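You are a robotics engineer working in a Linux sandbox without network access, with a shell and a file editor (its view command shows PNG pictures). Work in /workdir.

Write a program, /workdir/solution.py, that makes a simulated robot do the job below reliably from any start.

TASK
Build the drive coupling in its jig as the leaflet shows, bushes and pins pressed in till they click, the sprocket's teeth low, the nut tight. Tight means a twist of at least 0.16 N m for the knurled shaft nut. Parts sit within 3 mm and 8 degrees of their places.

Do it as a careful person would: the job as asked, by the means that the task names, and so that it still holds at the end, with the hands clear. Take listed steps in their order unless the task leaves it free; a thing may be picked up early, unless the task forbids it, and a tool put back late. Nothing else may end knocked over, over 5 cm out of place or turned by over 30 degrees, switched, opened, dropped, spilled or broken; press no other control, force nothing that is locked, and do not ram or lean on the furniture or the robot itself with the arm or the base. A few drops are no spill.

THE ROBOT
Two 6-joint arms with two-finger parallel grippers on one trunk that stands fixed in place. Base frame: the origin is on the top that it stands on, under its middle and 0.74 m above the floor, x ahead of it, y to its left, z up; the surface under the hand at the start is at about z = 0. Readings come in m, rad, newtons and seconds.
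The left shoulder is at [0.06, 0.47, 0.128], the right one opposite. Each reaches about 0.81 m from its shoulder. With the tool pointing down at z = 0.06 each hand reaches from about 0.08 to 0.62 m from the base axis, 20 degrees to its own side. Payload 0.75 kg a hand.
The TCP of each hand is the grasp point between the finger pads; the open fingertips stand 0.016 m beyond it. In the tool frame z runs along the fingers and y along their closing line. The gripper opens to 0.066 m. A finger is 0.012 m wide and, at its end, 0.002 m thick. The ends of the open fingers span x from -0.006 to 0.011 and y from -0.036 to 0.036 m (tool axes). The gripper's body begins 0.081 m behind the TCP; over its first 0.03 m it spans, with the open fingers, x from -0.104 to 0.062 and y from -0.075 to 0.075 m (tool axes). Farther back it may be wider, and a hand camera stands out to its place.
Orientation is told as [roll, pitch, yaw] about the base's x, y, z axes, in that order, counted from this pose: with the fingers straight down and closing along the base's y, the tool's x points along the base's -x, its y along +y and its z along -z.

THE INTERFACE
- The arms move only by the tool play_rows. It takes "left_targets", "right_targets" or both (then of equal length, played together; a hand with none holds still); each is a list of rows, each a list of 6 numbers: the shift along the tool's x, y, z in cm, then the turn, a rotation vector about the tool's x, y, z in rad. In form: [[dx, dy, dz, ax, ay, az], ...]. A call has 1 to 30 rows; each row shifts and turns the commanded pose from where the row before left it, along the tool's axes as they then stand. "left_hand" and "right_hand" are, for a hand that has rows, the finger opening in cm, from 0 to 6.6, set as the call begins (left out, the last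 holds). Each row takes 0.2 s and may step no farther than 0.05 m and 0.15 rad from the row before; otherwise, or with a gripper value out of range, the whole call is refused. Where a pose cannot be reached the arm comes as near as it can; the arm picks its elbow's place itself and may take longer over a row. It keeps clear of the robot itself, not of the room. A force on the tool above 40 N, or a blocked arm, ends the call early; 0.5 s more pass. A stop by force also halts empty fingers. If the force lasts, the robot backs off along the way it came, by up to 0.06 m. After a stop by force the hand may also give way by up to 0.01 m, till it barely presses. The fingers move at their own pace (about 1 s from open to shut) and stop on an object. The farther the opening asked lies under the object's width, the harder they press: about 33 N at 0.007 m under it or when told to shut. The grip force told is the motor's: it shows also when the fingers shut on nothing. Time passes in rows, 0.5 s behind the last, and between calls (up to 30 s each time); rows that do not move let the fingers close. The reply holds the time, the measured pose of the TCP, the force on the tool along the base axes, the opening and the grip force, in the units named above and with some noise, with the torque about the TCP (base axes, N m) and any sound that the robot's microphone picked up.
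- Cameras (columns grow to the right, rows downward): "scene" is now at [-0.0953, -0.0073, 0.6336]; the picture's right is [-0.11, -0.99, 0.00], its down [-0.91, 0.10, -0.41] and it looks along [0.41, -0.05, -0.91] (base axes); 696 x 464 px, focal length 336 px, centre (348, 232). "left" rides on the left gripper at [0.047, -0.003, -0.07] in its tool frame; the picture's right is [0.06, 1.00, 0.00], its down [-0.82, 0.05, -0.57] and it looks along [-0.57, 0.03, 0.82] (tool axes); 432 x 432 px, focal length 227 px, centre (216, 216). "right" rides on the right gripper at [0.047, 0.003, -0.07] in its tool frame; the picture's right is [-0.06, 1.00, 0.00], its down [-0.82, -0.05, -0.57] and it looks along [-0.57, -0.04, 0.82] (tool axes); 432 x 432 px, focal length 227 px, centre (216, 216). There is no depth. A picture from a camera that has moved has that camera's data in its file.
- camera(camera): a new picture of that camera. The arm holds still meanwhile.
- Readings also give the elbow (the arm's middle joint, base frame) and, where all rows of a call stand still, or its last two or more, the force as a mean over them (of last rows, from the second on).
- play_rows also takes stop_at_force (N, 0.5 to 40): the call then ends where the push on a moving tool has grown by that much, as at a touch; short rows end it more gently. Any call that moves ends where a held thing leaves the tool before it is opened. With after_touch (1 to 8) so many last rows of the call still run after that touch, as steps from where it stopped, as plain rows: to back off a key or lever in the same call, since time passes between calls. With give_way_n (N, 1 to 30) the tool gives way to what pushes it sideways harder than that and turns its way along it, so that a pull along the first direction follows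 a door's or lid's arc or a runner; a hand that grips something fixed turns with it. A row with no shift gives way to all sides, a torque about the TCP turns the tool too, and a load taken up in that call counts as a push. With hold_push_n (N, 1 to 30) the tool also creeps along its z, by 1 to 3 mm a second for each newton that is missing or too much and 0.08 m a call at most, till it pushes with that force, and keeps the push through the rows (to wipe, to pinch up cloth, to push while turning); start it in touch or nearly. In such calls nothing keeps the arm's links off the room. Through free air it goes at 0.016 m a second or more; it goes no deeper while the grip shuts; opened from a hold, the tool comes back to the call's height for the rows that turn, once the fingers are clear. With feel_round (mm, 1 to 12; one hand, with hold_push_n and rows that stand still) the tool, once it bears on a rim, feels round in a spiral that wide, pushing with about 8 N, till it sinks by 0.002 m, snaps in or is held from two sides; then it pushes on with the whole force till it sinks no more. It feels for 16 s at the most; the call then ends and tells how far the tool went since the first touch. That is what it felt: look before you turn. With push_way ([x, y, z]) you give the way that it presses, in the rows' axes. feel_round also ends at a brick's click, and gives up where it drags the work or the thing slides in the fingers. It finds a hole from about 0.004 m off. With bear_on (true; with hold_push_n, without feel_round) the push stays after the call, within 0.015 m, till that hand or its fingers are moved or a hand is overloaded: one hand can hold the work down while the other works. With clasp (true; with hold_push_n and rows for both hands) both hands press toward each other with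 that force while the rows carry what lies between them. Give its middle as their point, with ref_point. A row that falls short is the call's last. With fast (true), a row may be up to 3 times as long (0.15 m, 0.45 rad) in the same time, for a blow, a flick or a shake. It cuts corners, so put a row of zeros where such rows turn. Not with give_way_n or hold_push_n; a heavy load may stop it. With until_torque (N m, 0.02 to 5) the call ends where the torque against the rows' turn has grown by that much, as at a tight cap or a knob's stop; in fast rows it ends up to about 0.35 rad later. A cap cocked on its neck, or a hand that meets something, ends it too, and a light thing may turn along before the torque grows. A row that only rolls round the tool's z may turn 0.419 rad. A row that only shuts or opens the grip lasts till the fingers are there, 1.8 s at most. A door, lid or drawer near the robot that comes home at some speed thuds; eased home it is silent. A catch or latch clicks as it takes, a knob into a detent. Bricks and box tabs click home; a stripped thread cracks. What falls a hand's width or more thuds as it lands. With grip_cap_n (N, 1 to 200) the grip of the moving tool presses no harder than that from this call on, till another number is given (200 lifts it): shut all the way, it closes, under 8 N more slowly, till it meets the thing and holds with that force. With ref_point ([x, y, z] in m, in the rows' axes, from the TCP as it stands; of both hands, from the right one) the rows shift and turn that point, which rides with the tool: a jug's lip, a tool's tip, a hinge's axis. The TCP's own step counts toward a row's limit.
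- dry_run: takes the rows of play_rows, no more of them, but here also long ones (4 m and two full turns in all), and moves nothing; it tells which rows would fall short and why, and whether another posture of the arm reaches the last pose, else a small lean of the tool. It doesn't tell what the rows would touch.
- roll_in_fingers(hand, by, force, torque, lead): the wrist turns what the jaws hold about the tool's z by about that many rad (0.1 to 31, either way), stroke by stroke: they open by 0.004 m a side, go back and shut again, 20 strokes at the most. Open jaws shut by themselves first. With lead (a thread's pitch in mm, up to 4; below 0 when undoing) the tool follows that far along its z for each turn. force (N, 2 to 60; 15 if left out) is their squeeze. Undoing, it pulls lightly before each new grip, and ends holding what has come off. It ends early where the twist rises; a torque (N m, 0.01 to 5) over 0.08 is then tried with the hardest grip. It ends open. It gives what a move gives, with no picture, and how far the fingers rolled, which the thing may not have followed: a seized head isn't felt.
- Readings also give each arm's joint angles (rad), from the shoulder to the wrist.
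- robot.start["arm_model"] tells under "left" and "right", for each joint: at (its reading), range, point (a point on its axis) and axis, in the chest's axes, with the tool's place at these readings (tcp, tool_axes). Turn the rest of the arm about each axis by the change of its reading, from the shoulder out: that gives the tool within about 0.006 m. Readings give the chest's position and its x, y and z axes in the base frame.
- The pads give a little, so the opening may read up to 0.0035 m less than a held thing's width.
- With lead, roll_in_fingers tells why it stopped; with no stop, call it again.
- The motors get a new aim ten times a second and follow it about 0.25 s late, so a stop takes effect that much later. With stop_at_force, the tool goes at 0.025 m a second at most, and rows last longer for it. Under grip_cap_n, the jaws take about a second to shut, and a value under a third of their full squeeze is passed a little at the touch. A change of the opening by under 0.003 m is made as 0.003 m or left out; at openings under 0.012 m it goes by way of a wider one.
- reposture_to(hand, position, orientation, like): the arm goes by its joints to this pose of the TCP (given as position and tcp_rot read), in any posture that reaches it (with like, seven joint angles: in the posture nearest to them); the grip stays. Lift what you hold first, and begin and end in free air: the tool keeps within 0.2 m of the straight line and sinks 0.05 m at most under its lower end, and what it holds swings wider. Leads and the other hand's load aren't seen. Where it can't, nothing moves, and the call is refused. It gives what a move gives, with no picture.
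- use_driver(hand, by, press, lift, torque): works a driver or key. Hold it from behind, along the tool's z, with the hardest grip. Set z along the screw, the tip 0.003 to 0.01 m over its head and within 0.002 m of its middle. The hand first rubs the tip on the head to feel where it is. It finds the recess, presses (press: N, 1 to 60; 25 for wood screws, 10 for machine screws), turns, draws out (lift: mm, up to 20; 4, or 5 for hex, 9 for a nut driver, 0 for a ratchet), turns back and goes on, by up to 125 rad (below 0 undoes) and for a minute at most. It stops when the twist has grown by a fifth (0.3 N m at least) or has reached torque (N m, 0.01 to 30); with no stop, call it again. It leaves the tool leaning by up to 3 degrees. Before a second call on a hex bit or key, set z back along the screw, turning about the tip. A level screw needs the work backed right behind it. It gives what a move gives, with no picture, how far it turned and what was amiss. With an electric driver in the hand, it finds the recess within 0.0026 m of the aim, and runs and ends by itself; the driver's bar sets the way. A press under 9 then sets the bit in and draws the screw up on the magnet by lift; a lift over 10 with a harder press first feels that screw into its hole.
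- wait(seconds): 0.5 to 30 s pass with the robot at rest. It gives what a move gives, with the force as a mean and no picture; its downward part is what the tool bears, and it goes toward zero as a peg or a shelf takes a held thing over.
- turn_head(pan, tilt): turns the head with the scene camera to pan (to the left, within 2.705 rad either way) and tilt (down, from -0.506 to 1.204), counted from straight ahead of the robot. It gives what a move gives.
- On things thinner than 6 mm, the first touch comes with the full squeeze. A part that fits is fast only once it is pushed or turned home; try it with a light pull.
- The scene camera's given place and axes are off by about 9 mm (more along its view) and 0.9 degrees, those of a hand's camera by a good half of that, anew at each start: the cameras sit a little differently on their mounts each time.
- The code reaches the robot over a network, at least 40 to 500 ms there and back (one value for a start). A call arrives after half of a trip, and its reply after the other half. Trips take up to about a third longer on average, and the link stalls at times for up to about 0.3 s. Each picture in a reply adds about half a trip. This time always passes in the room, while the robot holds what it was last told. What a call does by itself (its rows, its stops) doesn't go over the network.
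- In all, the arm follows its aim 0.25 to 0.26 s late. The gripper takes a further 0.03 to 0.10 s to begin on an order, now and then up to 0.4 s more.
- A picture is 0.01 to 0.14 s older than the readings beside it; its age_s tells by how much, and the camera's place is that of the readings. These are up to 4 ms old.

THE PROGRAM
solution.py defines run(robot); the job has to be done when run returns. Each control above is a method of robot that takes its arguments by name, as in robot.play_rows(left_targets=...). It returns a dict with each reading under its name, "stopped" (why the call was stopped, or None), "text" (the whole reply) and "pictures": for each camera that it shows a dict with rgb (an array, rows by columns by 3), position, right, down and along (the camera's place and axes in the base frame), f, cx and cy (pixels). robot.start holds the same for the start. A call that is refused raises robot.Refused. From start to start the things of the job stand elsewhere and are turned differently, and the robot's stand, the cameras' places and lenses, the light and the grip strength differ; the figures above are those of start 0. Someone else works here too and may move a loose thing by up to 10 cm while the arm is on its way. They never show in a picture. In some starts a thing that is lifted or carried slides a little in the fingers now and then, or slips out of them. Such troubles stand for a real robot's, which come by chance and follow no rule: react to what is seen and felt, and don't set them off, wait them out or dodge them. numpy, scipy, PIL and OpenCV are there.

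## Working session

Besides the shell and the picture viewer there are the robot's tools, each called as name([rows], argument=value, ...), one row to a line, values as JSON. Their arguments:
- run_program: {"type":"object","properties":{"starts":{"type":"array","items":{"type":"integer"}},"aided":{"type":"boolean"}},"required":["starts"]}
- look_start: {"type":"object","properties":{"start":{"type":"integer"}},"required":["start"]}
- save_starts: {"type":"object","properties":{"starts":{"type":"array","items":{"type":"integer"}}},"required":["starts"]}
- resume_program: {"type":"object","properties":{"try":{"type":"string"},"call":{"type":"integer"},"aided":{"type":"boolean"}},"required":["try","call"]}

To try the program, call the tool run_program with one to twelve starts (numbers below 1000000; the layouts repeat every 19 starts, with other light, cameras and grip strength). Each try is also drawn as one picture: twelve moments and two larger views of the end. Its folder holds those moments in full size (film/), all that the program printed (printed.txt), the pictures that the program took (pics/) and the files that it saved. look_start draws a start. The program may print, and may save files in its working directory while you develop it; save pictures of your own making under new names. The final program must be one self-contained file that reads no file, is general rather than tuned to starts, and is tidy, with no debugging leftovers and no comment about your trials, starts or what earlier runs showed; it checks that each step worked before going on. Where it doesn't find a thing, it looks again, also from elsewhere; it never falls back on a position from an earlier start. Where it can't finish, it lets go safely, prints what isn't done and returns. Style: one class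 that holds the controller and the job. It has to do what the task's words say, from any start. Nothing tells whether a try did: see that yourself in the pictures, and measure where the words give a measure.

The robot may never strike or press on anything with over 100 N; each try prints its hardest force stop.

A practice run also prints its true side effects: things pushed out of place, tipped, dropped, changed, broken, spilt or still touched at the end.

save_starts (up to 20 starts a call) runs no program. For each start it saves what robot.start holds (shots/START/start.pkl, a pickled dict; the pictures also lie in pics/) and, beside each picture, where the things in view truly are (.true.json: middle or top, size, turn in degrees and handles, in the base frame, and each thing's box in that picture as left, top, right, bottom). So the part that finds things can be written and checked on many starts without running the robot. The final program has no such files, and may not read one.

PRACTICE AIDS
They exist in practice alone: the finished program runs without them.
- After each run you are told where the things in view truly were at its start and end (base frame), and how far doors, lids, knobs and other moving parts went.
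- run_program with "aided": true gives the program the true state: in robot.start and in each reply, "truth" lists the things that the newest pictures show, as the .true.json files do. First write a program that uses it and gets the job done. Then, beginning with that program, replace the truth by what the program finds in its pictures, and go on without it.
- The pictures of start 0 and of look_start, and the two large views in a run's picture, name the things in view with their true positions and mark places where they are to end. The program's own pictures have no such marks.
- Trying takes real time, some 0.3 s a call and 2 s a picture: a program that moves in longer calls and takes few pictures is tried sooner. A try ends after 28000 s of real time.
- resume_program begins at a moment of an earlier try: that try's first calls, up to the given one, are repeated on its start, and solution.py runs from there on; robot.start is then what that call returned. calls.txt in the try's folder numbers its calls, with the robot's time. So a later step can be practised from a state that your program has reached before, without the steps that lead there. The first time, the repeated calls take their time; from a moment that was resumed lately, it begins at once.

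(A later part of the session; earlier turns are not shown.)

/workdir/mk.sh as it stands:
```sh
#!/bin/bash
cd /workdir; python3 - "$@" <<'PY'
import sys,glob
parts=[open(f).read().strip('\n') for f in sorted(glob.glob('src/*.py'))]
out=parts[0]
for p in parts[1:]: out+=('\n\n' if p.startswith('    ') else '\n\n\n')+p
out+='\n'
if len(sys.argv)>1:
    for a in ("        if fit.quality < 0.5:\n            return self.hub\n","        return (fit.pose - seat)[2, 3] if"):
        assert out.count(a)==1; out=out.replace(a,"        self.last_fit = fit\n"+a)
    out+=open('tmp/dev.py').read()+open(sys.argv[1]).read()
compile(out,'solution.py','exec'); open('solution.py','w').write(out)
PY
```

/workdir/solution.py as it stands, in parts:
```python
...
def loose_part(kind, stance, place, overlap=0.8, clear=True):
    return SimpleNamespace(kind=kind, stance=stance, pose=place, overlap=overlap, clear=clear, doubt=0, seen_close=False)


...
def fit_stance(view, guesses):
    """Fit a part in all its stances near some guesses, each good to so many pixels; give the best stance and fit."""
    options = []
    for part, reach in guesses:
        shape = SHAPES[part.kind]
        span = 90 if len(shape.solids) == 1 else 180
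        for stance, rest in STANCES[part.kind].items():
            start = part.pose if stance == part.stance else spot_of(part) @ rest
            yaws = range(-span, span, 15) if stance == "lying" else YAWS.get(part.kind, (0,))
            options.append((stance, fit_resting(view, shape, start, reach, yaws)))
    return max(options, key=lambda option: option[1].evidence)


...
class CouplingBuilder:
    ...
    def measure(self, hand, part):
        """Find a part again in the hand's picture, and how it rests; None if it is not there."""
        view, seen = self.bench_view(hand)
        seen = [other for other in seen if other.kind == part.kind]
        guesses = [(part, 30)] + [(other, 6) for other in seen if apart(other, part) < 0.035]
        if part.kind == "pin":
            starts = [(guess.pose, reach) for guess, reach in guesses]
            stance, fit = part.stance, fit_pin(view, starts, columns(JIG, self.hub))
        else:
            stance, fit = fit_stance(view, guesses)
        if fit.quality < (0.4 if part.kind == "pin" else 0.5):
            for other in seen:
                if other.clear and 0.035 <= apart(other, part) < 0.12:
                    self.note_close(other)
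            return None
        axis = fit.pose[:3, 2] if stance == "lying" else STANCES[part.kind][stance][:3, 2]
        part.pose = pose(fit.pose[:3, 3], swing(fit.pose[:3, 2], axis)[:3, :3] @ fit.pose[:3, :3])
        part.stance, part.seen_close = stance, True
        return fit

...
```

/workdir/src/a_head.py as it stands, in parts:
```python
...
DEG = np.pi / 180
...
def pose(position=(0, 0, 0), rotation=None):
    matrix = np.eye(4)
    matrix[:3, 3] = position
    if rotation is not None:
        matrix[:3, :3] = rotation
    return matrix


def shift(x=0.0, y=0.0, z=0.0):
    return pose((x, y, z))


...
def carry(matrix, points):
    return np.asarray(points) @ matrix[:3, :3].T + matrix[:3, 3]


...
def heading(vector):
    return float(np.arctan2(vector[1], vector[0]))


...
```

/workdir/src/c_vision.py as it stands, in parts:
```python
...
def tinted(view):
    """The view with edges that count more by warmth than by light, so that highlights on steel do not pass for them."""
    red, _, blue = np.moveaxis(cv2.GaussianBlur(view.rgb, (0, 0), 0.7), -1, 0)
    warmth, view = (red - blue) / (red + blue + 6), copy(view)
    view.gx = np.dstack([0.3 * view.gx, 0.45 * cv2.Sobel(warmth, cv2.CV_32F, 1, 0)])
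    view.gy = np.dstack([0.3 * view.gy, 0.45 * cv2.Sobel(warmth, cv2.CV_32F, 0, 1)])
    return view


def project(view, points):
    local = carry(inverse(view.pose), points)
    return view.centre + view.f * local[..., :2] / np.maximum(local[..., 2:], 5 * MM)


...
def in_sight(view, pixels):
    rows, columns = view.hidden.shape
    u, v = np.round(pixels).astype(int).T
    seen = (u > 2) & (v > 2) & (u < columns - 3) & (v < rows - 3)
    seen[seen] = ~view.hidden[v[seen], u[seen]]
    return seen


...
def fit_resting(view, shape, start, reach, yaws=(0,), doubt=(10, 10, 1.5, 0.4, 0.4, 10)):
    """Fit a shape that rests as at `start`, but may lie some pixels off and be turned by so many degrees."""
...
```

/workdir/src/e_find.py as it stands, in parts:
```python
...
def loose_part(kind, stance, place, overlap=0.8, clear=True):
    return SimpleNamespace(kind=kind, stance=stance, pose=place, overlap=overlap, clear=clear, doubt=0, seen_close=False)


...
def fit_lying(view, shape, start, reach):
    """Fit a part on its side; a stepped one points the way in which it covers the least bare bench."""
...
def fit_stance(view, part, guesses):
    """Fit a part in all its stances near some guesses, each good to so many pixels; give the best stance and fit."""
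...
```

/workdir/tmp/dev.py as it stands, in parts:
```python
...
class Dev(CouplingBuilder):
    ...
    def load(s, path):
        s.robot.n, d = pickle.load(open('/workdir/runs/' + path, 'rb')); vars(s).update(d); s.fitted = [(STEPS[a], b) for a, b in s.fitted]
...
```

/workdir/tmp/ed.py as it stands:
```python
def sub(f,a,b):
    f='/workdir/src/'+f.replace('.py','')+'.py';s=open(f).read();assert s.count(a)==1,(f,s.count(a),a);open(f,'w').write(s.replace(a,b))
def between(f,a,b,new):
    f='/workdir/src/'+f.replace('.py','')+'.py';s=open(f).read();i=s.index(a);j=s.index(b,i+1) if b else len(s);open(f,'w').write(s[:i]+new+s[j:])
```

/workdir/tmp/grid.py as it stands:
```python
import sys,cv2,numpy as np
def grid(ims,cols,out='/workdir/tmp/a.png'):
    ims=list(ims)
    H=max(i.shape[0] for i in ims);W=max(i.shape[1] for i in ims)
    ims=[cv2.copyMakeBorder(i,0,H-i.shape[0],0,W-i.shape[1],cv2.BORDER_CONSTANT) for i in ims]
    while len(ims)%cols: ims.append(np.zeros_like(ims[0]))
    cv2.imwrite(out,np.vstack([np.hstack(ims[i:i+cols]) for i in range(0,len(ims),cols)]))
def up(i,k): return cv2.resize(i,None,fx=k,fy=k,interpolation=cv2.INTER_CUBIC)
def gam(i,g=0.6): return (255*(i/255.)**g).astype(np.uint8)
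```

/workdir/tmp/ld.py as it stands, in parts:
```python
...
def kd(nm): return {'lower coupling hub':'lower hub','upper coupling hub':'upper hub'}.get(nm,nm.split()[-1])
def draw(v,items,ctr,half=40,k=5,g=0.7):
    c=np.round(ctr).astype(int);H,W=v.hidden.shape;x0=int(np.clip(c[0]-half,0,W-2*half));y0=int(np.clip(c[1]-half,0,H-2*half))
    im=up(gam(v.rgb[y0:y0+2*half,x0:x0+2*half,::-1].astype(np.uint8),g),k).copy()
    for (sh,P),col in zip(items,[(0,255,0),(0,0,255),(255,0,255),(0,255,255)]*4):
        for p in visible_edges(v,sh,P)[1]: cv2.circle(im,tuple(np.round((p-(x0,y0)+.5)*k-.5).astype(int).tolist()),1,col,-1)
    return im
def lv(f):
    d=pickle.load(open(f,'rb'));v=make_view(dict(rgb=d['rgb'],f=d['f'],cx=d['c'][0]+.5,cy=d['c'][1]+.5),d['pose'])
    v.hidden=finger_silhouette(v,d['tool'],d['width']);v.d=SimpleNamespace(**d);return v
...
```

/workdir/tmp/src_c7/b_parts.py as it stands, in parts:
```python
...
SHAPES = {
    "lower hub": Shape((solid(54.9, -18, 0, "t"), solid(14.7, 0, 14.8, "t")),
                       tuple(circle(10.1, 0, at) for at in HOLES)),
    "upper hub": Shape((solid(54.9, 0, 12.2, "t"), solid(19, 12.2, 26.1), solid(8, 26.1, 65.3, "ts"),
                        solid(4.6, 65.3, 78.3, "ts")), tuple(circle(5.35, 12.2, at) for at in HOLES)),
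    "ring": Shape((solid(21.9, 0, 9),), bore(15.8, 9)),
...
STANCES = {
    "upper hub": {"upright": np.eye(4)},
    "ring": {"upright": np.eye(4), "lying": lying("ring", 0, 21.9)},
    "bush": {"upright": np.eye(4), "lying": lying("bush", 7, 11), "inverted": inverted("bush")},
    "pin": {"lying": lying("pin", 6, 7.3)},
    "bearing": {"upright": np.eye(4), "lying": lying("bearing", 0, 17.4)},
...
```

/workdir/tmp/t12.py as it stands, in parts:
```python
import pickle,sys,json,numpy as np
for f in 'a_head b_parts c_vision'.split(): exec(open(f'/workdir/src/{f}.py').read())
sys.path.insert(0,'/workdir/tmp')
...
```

```bash
cd /workdir && cat > tmp/q8.py <<'EOF'
exec(open('/workdir/tmp/ld.py').read())
import os,time
rng=np.random.default_rng(0)
rows=[];t0=time.time()
for run in sorted(glob.glob('runs/03[12]_*'))[int(sys.argv[1])::2]:
    for n,nm,k,P in pickle.load(open(run+'/fits.pkl','rb')):
        if nm!='measure' or len(STANCES[k])<2: continue
        v=lv(run+'/v/%04d.pkl'%n); xy=P[:2,3]+rng.normal(0,.004,2)
        o={st:fit_lying(v,SHAPES[k],shift(*xy)@rest,30) if st=='lying' else fit_resting(v,SHAPES[k],shift(*xy)@rest,30) for st,rest in STANCES[k].items()}
        rows.append((run[5:],n,k,{s:(f.evidence,f.quality) for s,f in o.items()}))
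print(len(rows),(time.time()-t0)/len(rows))
for r in rows:
    o=r[3]
    if max(o[s][0] for s in o if s!='upright')>0.7*o['upright'][0]: print(r[:3],{s:np.round(x,2).tolist() for s,x in o.items()})
EOF
cat > tmp/q9.py <<'EOF'
exec(open('/workdir/tmp/ld.py').read())
ims=[];ex=[];rng=np.random.default_rng(1)
for f in sorted(glob.glob('runs/033_*/v/*.pkl')):
    v=lv(f)
    if v.d.held: continue
    for t in v.d.truth:
        k=kd(t['name'])
        if k not in STANCES or k=='pin' or t.get('tilt',0)<20: continue
        c=np.array(t['centre']);d=np.linalg.norm(c-v.pose[:3,3]);px=project(v,c[None])
        if c[2]>.04 or d>0.17 or not in_sight(v,px+[[-25,0],[25,0],[0,25],[0,-25],[0,0]]).all(): continue
        p=loose_part(k,'upright',shift(*(c[:2]+rng.normal(0,.003,2))))
        st,fit=fit_stance(v,p,[(p,30)])
        print(f[5:],k,t['tilt'],t['yaw'],'d %.2f'%d,st,'%.0f/%.2f'%(fit.evidence,fit.quality),'%.0f'%(heading(fit.pose[:3,2])/DEG))
        ims.append(draw(v,[(SHAPES[k],fit.pose)],project(v,carry(fit.pose,[[0,0,.008]]))[0],55,1.6))
grid(ims[:56],8)
EOF
(python3 tmp/q8.py 0 > tmp/q8_0.txt 2>&1; python3 tmp/q8.py 1 > tmp/q8_1.txt 2>&1) & python3 tmp/q9.py; wait; cat tmp/q8_?.txt
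```

```text
033_start0/v/0063.pkl bush 83 65.0 d 0.12 lying 51/0.73 149
033_start0/v/0085.pkl nut 90 31.0 d 0.11 lying 26/0.49 -61
033_start0/v/0088.pkl nut 90 31.0 d 0.14 lying 36/0.52 -60
033_start0/v/0153.pkl bush 83 65.0 d 0.14 lying 32/0.54 148
033_start0/v/0155.pkl bush 83 65.0 d 0.12 lying 78/0.78 149
033_start0/v/0868.pkl nut 90 31.0 d 0.14 lying 50/0.67 -61
033_start0/v/0876.pkl nut 90 31.0 d 0.14 lying 62/0.79 -59
033_start0/v/0884.pkl nut 90 31.0 d 0.14 lying 78/0.85 -60
033_start0/v/0892.pkl nut 90 31.0 d 0.14 lying 62/0.80 -60
033_start0/v/0900.pkl nut 90 31.0 d 0.14 lying 76/0.84 -60
033_start0/v/0902.pkl nut 90 31.0 d 0.11 lying 81/0.75 -60
033_start1/v/0071.pkl nut 90 31.0 d 0.11 lying 32/0.54 119
033_start1/v/0074.pkl nut 90 31.0 d 0.15 lying 47/0.58 119
033_start1/v/0082.pkl nut 90 31.0 d 0.17 lying 45/0.70 121
033_start1/v/0126.pkl ring 90 60.0 d 0.11 lying 117/0.78 -31
033_start1/v/0131.pkl ring 90 60.0 d 0.14 lying 51/0.56 -30
033_start1/v/0133.pkl ring 90 60.0 d 0.11 lying 124/0.79 -30
033_start1/v/0141.pkl ring 90 60.0 d 0.14 lying 82/0.71 -30
033_start1/v/0143.pkl ring 90 60.0 d 0.11 lying 87/0.65 -29
033_start1/v/0143.pkl nut 90 31.0 d 0.15 lying 38/0.74 120
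033_start1/v/0871.pkl nut 90 31.0 d 0.13 lying 47/0.56 119
033_start1/v/0879.pkl nut 90 31.0 d 0.14 lying 38/0.72 121
033_start1/v/0881.pkl nut 90 31.0 d 0.11 lying 46/0.70 122
033_start11/v/0062.pkl bush 83 140.0 d 0.13 lying 46/0.70 61
033_start11/v/0086.pkl ring 90 -90.0 d 0.12 lying 122/0.81 -1
033_start11/v/0092.pkl ring 90 -90.0 d 0.15 lying 39/0.50 1
033_start11/v/0092.pkl bush 83 140.0 d 0.16 lying 14/0.42 60
033_start11/v/0101.pkl ring 90 -90.0 d 0.15 lying 65/0.64 0
033_start11/v/0101.pkl bush 83 140.0 d 0.17 lying 11/0.40 61
033_start11/v/0103.pkl ring 90 -90.0 d 0.11 lying 88/0.65 0
033_start11/v/0103.pkl bush 83 140.0 d 0.13 lying 23/0.48 62
033_start11/v/0122.pkl ring 180 48.0 d 0.15 upright 112/0.94 119
033_start11/v/0124.pkl ring 180 48.0 d 0.11 upright 140/0.93 135
033_start11/v/0272.pkl bush 83 140.0 d 0.15 upright 5/0.36 133
033_start11/v/0280.pkl bush 83 140.0 d 0.15 lying 19/0.45 61
033_start11/v/0282.pkl bush 83 140.0 d 0.12 lying 36/0.53 63
033_start13/v/0061.pkl bush 83 3.0 d 0.14 lying 49/0.76 60
033_start13/v/0083.pkl nut 90 179.0 d 0.12 lying 41/0.62 94
033_start13/v/0086.pkl nut 90 179.0 d 0.15 lying 43/0.58 89
033_start13/v/0088.pkl nut 90 179.0 d 0.12 lying 69/0.65 90
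033_start13/v/1079.pkl nut 90 150.0 d 0.15 lying 42/0.67 -120
033_start13/v/1088.pkl nut 90 150.0 d 0.15 lying 31/0.65 -121
033_start13/v/1090.pkl nut 90 150.0 d 0.12 lying 37/0.65 -119
033_start17/v/0065.pkl bush 83 64.0 d 0.12 lying 61/0.79 149
033_start17/v/0092.pkl collar 90 -120.0 d 0.11 lying 67/0.79 -30
033_start17/v/0134.pkl bush 83 64.0 d 0.14 lying 61/0.74 150
033_start17/v/0136.pkl bush 83 64.0 d 0.11 lying 91/0.80 149
033_start17/v/0332.pkl collar 90 -120.0 d 0.16 lying 62/0.88 -28
033_start17/v/0488.pkl collar 90 -120.0 d 0.15 lying 42/0.67 -31
033_start17/v/0490.pkl collar 90 -120.0 d 0.13 lying 54/0.72 -31
033_start17/v/0781.pkl collar 90 -120.0 d 0.14 lying 58/0.79 -29
033_start17/v/0790.pkl collar 90 -120.0 d 0.15 lying 28/0.77 -30
033_start17/v/0792.pkl collar 90 -120.0 d 0.12 lying 36/0.78 -30
033_start5/v/0062.pkl bush 83 137.0 d 0.13 lying 41/0.65 58
033_start5/v/0086.pkl nut 90 -150.0 d 0.12 lying 30/0.52 -65
033_start5/v/0089.pkl nut 90 -150.0 d 0.14 lying 40/0.55 -61
033_start5/v/0091.pkl nut 90 -150.0 d 0.11 lying 80/0.68 -60
217 0.4004831127307382
('031_start65', 747, 'nut') {'upright': [48.06, 1.0], 'lying': [-9.2, 0.23], 'inverted': [41.67, 0.66]}
('031_start65', 755, 'nut') {'upright': [48.06, 1.0], 'lying': [-8.04, 0.24], 'inverted': [46.58, 0.69]}
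('031_start65', 757, 'nut') {'upright': [54.35, 0.92], 'lying': [-7.09, 0.24], 'inverted': [42.25, 0.57]}
('032_start76', 790, 'nut') {'upright': [34.14, 0.63], 'lying': [9.4, 0.36], 'inverted': [105.84, 0.87]}
('032_start76', 800, 'nut') {'upright': [35.87, 0.65], 'lying': [12.03, 0.38], 'inverted': [101.5, 0.85]}
('032_start76', 835, 'nut') {'upright': [38.81, 0.68], 'lying': [13.27, 0.39], 'inverted': [104.02, 0.87]}
('032_start76', 837, 'nut') {'upright': [14.35, 0.41], 'lying': [14.64, 0.38], 'inverted': [78.9, 0.62]}
('032_start85', 761, 'nut') {'upright': [58.31, 0.94], 'lying': [-3.47, 0.28], 'inverted': [47.25, 0.58]}
215 0.5090209916580555
('031_start46', 735, 'nut') {'upright': [53.49, 0.99], 'lying': [-1.74, 0.28], 'inverted': [39.31, 0.56]}
('031_start46', 737, 'nut') {'upright': [64.44, 0.92], 'lying': [-6.4, 0.25], 'inverted': [52.08, 0.57]}
('031_start62', 737, 'nut') {'upright': [56.8, 0.89], 'lying': [-0.49, 0.3], 'inverted': [42.24, 0.55]}
('031_start69', 743, 'nut') {'upright': [50.88, 1.0], 'lying': [-0.64, 0.3], 'inverted': [39.43, 0.6]}
```

View /workdir/tmp/a.png

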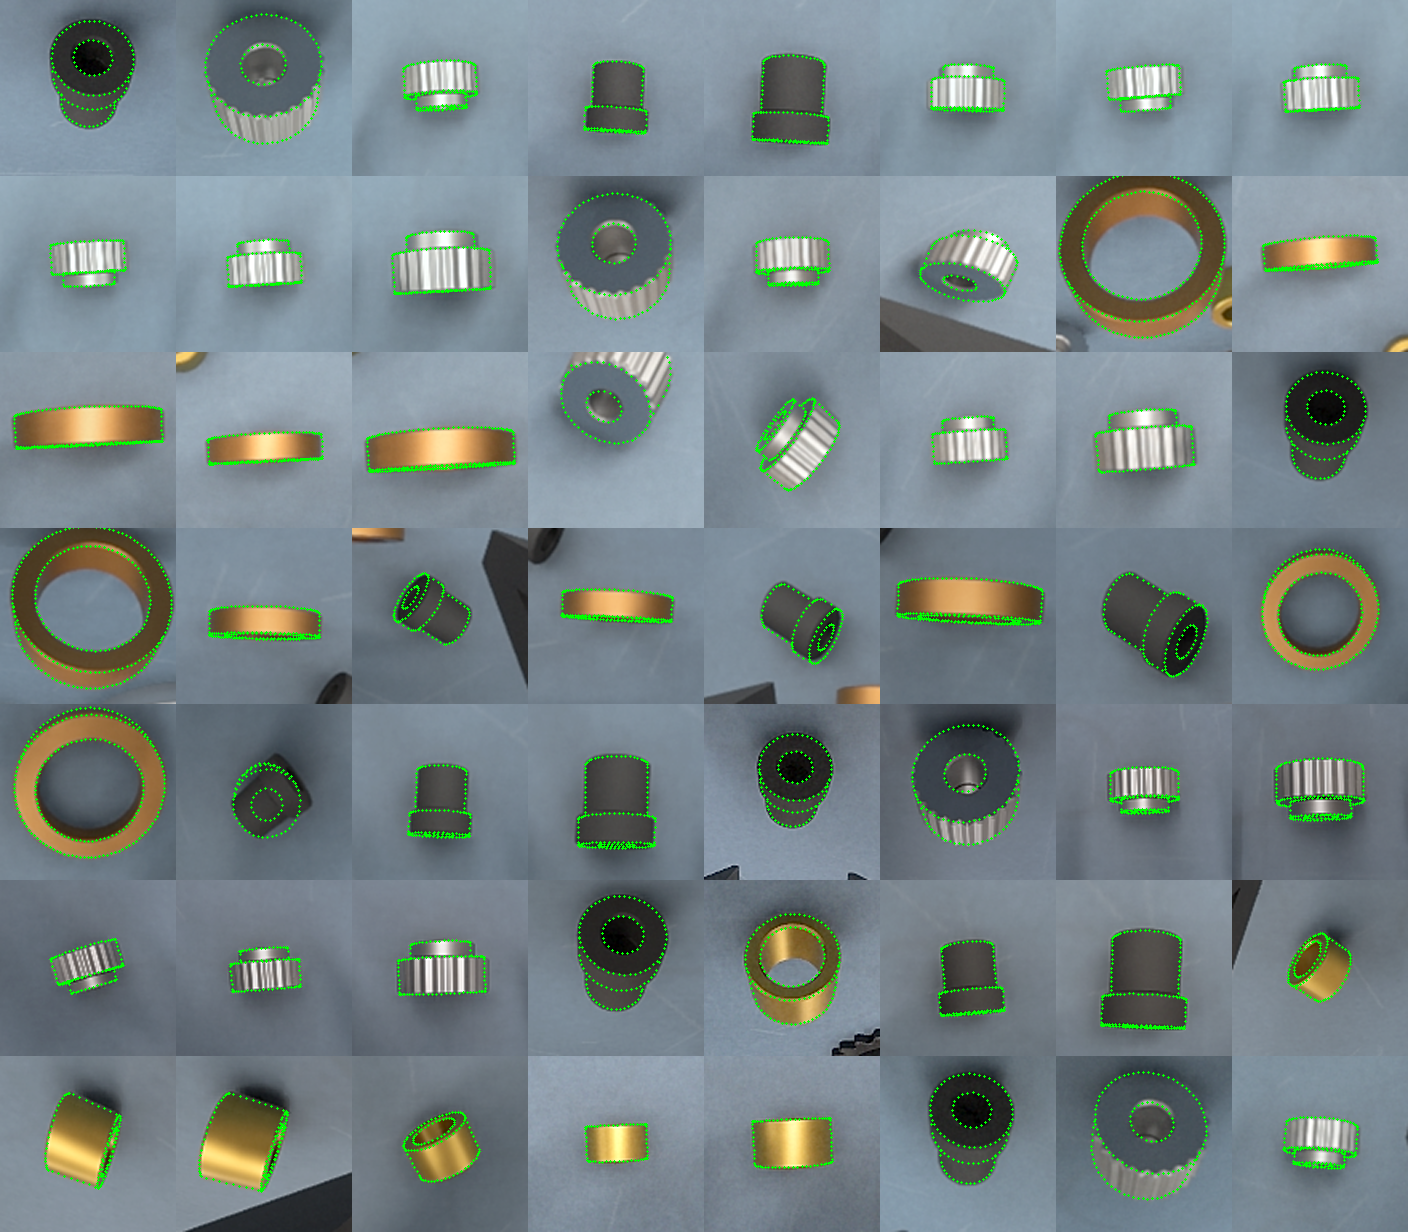

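```bash
cd /workdir && cat > tmp/e1.py <<'EOF'
from ed import *
sub('e_find','key=lambda option: option[1].evidence)','key=lambda option: option[1].evidence * option[1].quality)')
sub('h_pick','(0.4 if part.kind == "pin" else 0.5)','(0.4 if stance == "lying" else 0.5)')
sub('e_find','''    return SimpleNamespace(kind=kind, stance=stance, pose=place, overlap=overlap, clear=clear, doubt=0, seen_close=False)''','''    return SimpleNamespace(kind=kind, stance=stance, pose=place, overlap=overlap, clear=clear,
                           doubt=0, seen_close=False)''')
sub('c_vision','''"""The view with edges that count more by warmth than by light, so that highlights on steel do not pass for them."""''','''"""The view with its edges weighed more by warmth than by light, so that highlights on steel count little."""''')
EOF
cd tmp && python3 e1.py; cd ..; ./mk.sh; awk 'length>120' solution.py; ./mk.sh tmp/x4.py; cat tmp/x4.py; cat tmp/dev.py
```

```text
def run(robot):
    s = Dev(robot)
    try: s.build()
    except Exception: print(traceback.format_exc()[-450:])


# ======================================================== development
import sys, pickle, os, json, time, traceback
np.set_printoptions(precision=2, suppress=True, linewidth=220)
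def kd(nm): return {'lower coupling hub':'lower hub','upper coupling hub':'upper hub'}.get(nm,nm.split()[-1])
def tw(M): return to_twist(M)*([1e3]*3+[1/DEG]*3)
class Spy:
    def __init__(s, robot):
        s.r = robot; s.n = 0; s.start = robot.start; s.Refused = robot.Refused; s.truth = {}; s.t0 = time.time() + 1e9
    def __getattr__(s, name):
        def call(**k):
            if s.n > 2200: raise RuntimeError('too long')
            r = getattr(s.r, name)(**k); s.n += 1
            if 'text' in r:
                extra = [l for l in r['text'].split('\n') if (l.split(':')[0] not in r or not l.startswith(('left_','right_','time'))) and not l.startswith(('chest','head pan','truth')) and 'allow a turn' not in l and not l.startswith('stops so far') and l.strip()]
                if name != 'camera' and (extra or r.get('stopped')): print('   [%d %s]' % (s.n, name), ' '.join(extra)[:330])
            if name == 'camera': s.truth = r.get('truth', [])
            return r
        return call
class Dev(CouplingBuilder):
    def __init__(s, robot):
        sys.stdout = open('out.txt', 'w', buffering=1); os.makedirs('v', exist_ok=True)
        super().__init__(Spy(robot)); s.tag = ''
    def look(s, hand):
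        v = super().look(hand); v.n = s.robot.n
        pickle.dump(dict(rgb=v.rgb.astype(np.uint8), pose=v.pose, f=v.f, c=v.centre, tool=s.tool(hand), width=s.width(hand), hand=hand, tag=s.tag,
                         hub=s.hub, truth=s.robot.truth, held=s.arms[hand].held and vars(s.arms[hand].held), fitted=[(tuple(a),b) for a,b in s.fitted]), open('v/%04d.pkl' % v.n, 'wb'))
        return v
    def add_sighting(s, hand, fit):
        print('sight', s.robot.n, hand, round(fit.quality, 2), tw(inverse(s.hub) @ fit.pose)); super().add_sighting(hand, fit)
    def find_mount(s, hand):
        m = s.arms[hand].mount; n = s.robot.n; super().find_mount(hand); print('mount', 2 / (s.robot.n - n), tw(inverse(m) @ s.arms[hand].mount))
    def save(s, name):
        d = {k: v for k, v in vars(s).items() if k not in ('robot', 'reply', 'last_fit', 'head_poses', 'search_offsets')}
        d['fitted'] = [(STEPS.index(a), b) for a, b in s.fitted]
        pickle.dump((s.robot.n, d), open('st_%s.pkl' % name, 'wb')); print('==', name, 'call', s.robot.n)
    def load(s, path):
        s.robot.n, d = pickle.load(open('/workdir/runs/' + path, 'rb')); vars(s).update(d); s.fitted = [(STEPS[a], b) for a, b in s.fitted]
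    def show(s, hand, tag, target=None):
        r = s.reply; T = s.tool(hand)
        print(tag, 'n', s.robot.n, 'tip', carry(T, PAD_TIP) * 1e3, '' if target is None else 'err %s' % np.r_[(carry(T, PAD_TIP) - carry(target, PAD_TIP)) * 1e3, tw(inverse(target) @ T)[3:]],
              'lag', (s.joints(hand) - s.arms[hand].aim - DROOP * s.torques(hand, s.joints(hand))).round(4) * 1e3, 'F', r[hand + '_wrist_force'], 'w', s.width(hand))
def resumed(robot):
    if len(robot.start.get('pictures', ())) < 3:
        robot.start = dict(robot.start, pictures=pickle.load(open('/workdir/shots/0/start.pkl', 'rb'))['pictures'])
    return robot

def P(*a): print('  ', *a)
def _note(s, name, kind, after):
    s.robot.fits.append((s.robot.n, name, kind, after)); pickle.dump(s.robot.fits, open('fits.pkl', 'wb'))
def _diff(before, after, R=None):
    F = pose(before[:3, 3], R); return tw(inverse(F) @ after @ inverse(before) @ F).round(1)
def hook(f):
    name = f.__name__[1:]; base = getattr(CouplingBuilder, name)
    setattr(Dev, name, lambda s, *a, **k: f(s, lambda: base(s, *a, **k), *a, **k))
@hook
def _measure(s, go, hand, part):
    b = part.pose
    r = go()
    if r is None: P('measure', s.robot.n, 'FAIL', b[:2, 3]); return
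    _note(s, 'measure', part.kind, part.pose); P('measure', s.robot.n, 'q %.2f' % r.quality, _diff(b, part.pose)[[0, 1, 2, 5]], part.stance if (part.kind, part.stance) in RIGHTED else ''); return r
@hook
def _check_held(s, go, hand, view):
    h = s.arms[hand].held; b = s.tool(hand) @ h.pose; r = go(); _note(s, 'held', h.kind, r.pose)
    P('held', s.robot.n, 'q %.2f' % r.quality, _diff(b, r.pose, s.tool(hand)[:3, :3])); return r
@hook
def _sight_hub(s, go, hand, view):
    b = s.hub; r = go(); _note(s, 'hub', None, s.last_fit.pose); P('hub', s.robot.n, 'q %.2f' % s.last_fit.quality, _diff(b, s.last_fit.pose)); return r
@hook
def _inspect(s, go, hand, step, at):
    r = go(); _note(s, 'inspect', step.kind, s.last_fit.pose); P('inspect', s.robot.n, 'q %.2f' % s.last_fit.quality, 'rise', r and round(r * 1e3, 1), _diff(s.seat(step, at), s.last_fit.pose)); return r
Spy.fits = []
@hook
def _grip(s, go, hand, opening, **k):
    go()
    if s.reply[hand + '_grasp_force'] > 1: P('grip', s.robot.n, s.width(hand), s.reply[hand + '_grasp_force'], 'tip z %.1f' % (carry(s.tool(hand), PAD_TIP)[2] * 1e3))
def _foot(s, hand):
    d = (s.tool(hand) @ s.arms[hand].held.pose - s.seat_now)[:3, 3] * 1e3
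    return '(%.1f %.1f %.1f F%.0f)' % (*d, s.reply[hand + '_wrist_force'][2])
@hook
def _play(s, go, hand, aims, **k):
    go()
    if s.trace is not None and s.arms[hand].held: s.trace.append(_foot(s, hand))
Dev.trace = None; Dev.pushes = []
def _traced(s, go, hand, seat, name):
    s.seat_now = seat; s.trace = []
    try: return go()
    finally: P(name, s.robot.n, len(s.trace), ' '.join(s.trace[-4:]), 'w', s.width(hand), 'lean %.1f' % (lean(s.tool(hand) @ s.arms[hand].held.pose, seat) / DEG) if s.arms[hand].held else ''); s.trace = None
@hook
def _feel_in(s, go, hand, step, seat): return _traced(s, go, hand, shift(z=(step.mouth - step.seat) * MM) @ seat, 'feel')
@hook
def _sink(s, go, hand, seat): return _traced(s, go, hand, seat, 'sink')
@hook
def _attempt(s, go, step):
    s.tag = step.kind; go(); s.save('%02d' % len(s.fitted))
@hook
def _fit(s, go, hand, step):
    go()
@hook
def _search(s, go, kind):
    n = s.robot.n; go(); P('SEARCH', kind, n, s.robot.n, [p.pose[:2, 3] for p in s.candidates(kind)])
@hook
def _put_back(s, go, hand): P('PUT BACK', s.robot.n); go()
@hook
def _choose(s, go, step):
    t = time.process_time(); part, take, put = r = go()
    print('##', step.kind, part.stance if (part.kind, part.stance) in RIGHTED else '', take.hand, 'cost %.1f' % take.cost, 'lean %.0f' % (lean(take.tool, DOWN) / DEG), part.pose[:2, 3], 'ov %.2f' % part.overlap, ('put', put.tool[:2, 3]) if put else '', 'cpu %.1f' % (time.process_time() - t)); return r
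@hook
def _push(s, go, hand, target, force):
    go(); d = (carry(s.tool(hand), PAD_TIP) - carry(target, PAD_TIP)) * 1e3
    s.pushes.append('%d:(%.0f %.1f F%.0f)' % (force, np.hypot(*d[:2]), d[2], s.reply[hand + '_wrist_force'][2]))
@hook
def _press(s, go, *a):
    s.pushes = []
    try: return go()
    finally: P('press', s.robot.n, ' '.join(s.pushes), s.sounds)

@hook
def _home_in(s, go, hand, target, point=PAD_TIP, gap=0.0, **k):
    s.home = (carry(target, point) + gap * UP, point, [])
    ok = False
    try: go(); ok = True
    finally:
        L = s.home[2]; s.home = None
        if not ok or L[-1][2] > 1: P('HOME', s.robot.n, ok, len(L), ' '.join('(%.1f %.1f %.1f F%.0f,%.0f,%.0f)' % tuple(l) for l in L[-6:]))
Dev.home = None
_old_play = Dev.play
def _play2(s, hand, aims, **k):
    _old_play(s, hand, aims, **k)
    if s.home: s.home[2].append(np.r_[(carry(s.tool(hand), s.home[1]) - s.home[0]) * 1e3, s.reply[hand + '_wrist_force']])
Dev.play = _play2
@hook
def _run_down(s, go, hand, seat, to_go, torques):
    try: go()
    finally:
        m = np.median(torques[:30]); P('NUT n', len(torques), 'base %.2f' % m, (np.array(torques[-8:]) - m).round(2), 'tip %.1f' % ((carry(s.tool(hand), ROLL_TIP) - seat[:3, 3])[2] * 1e3), 'Fz', s.reply[hand + '_wrist_force'][2], 'hub yaw %.0f' % (heading(s.hub[:3, 0]) / DEG))
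Dev.nutlog = None
@hook
def _roll(s, go, hand, angle):
    r = go()
    if s.nutlog is not None and angle > 0: s.nutlog.append('%.2f/%.1f/%.0f' % (r, (carry(s.tool(hand), ROLL_TIP) - s.nutseat[:3, 3])[2] * 1e3, s.reply[hand + '_wrist_force'][2]))
    return r
@hook
def _new_grip(s, go, hand, seat):
    s.nutseat = seat
    if s.nutlog: open('nut.txt', 'a').write(' '.join(s.nutlog) + '\n')
    s.nutlog = None; r = go(); s.nutlog = ['G%.1f' % ((carry(s.tool(hand), ROLL_TIP) - seat[:3, 3])[2] * 1e3)]; return r
_old_rd = Dev.run_down
def _rd2(s, *a):
    try: _old_rd(s, *a)
    finally:
        if s.nutlog: open('nut.txt', 'a').write(' '.join(s.nutlog) + '\n')
        s.nutlog = None
Dev.run_down = _rd2
```

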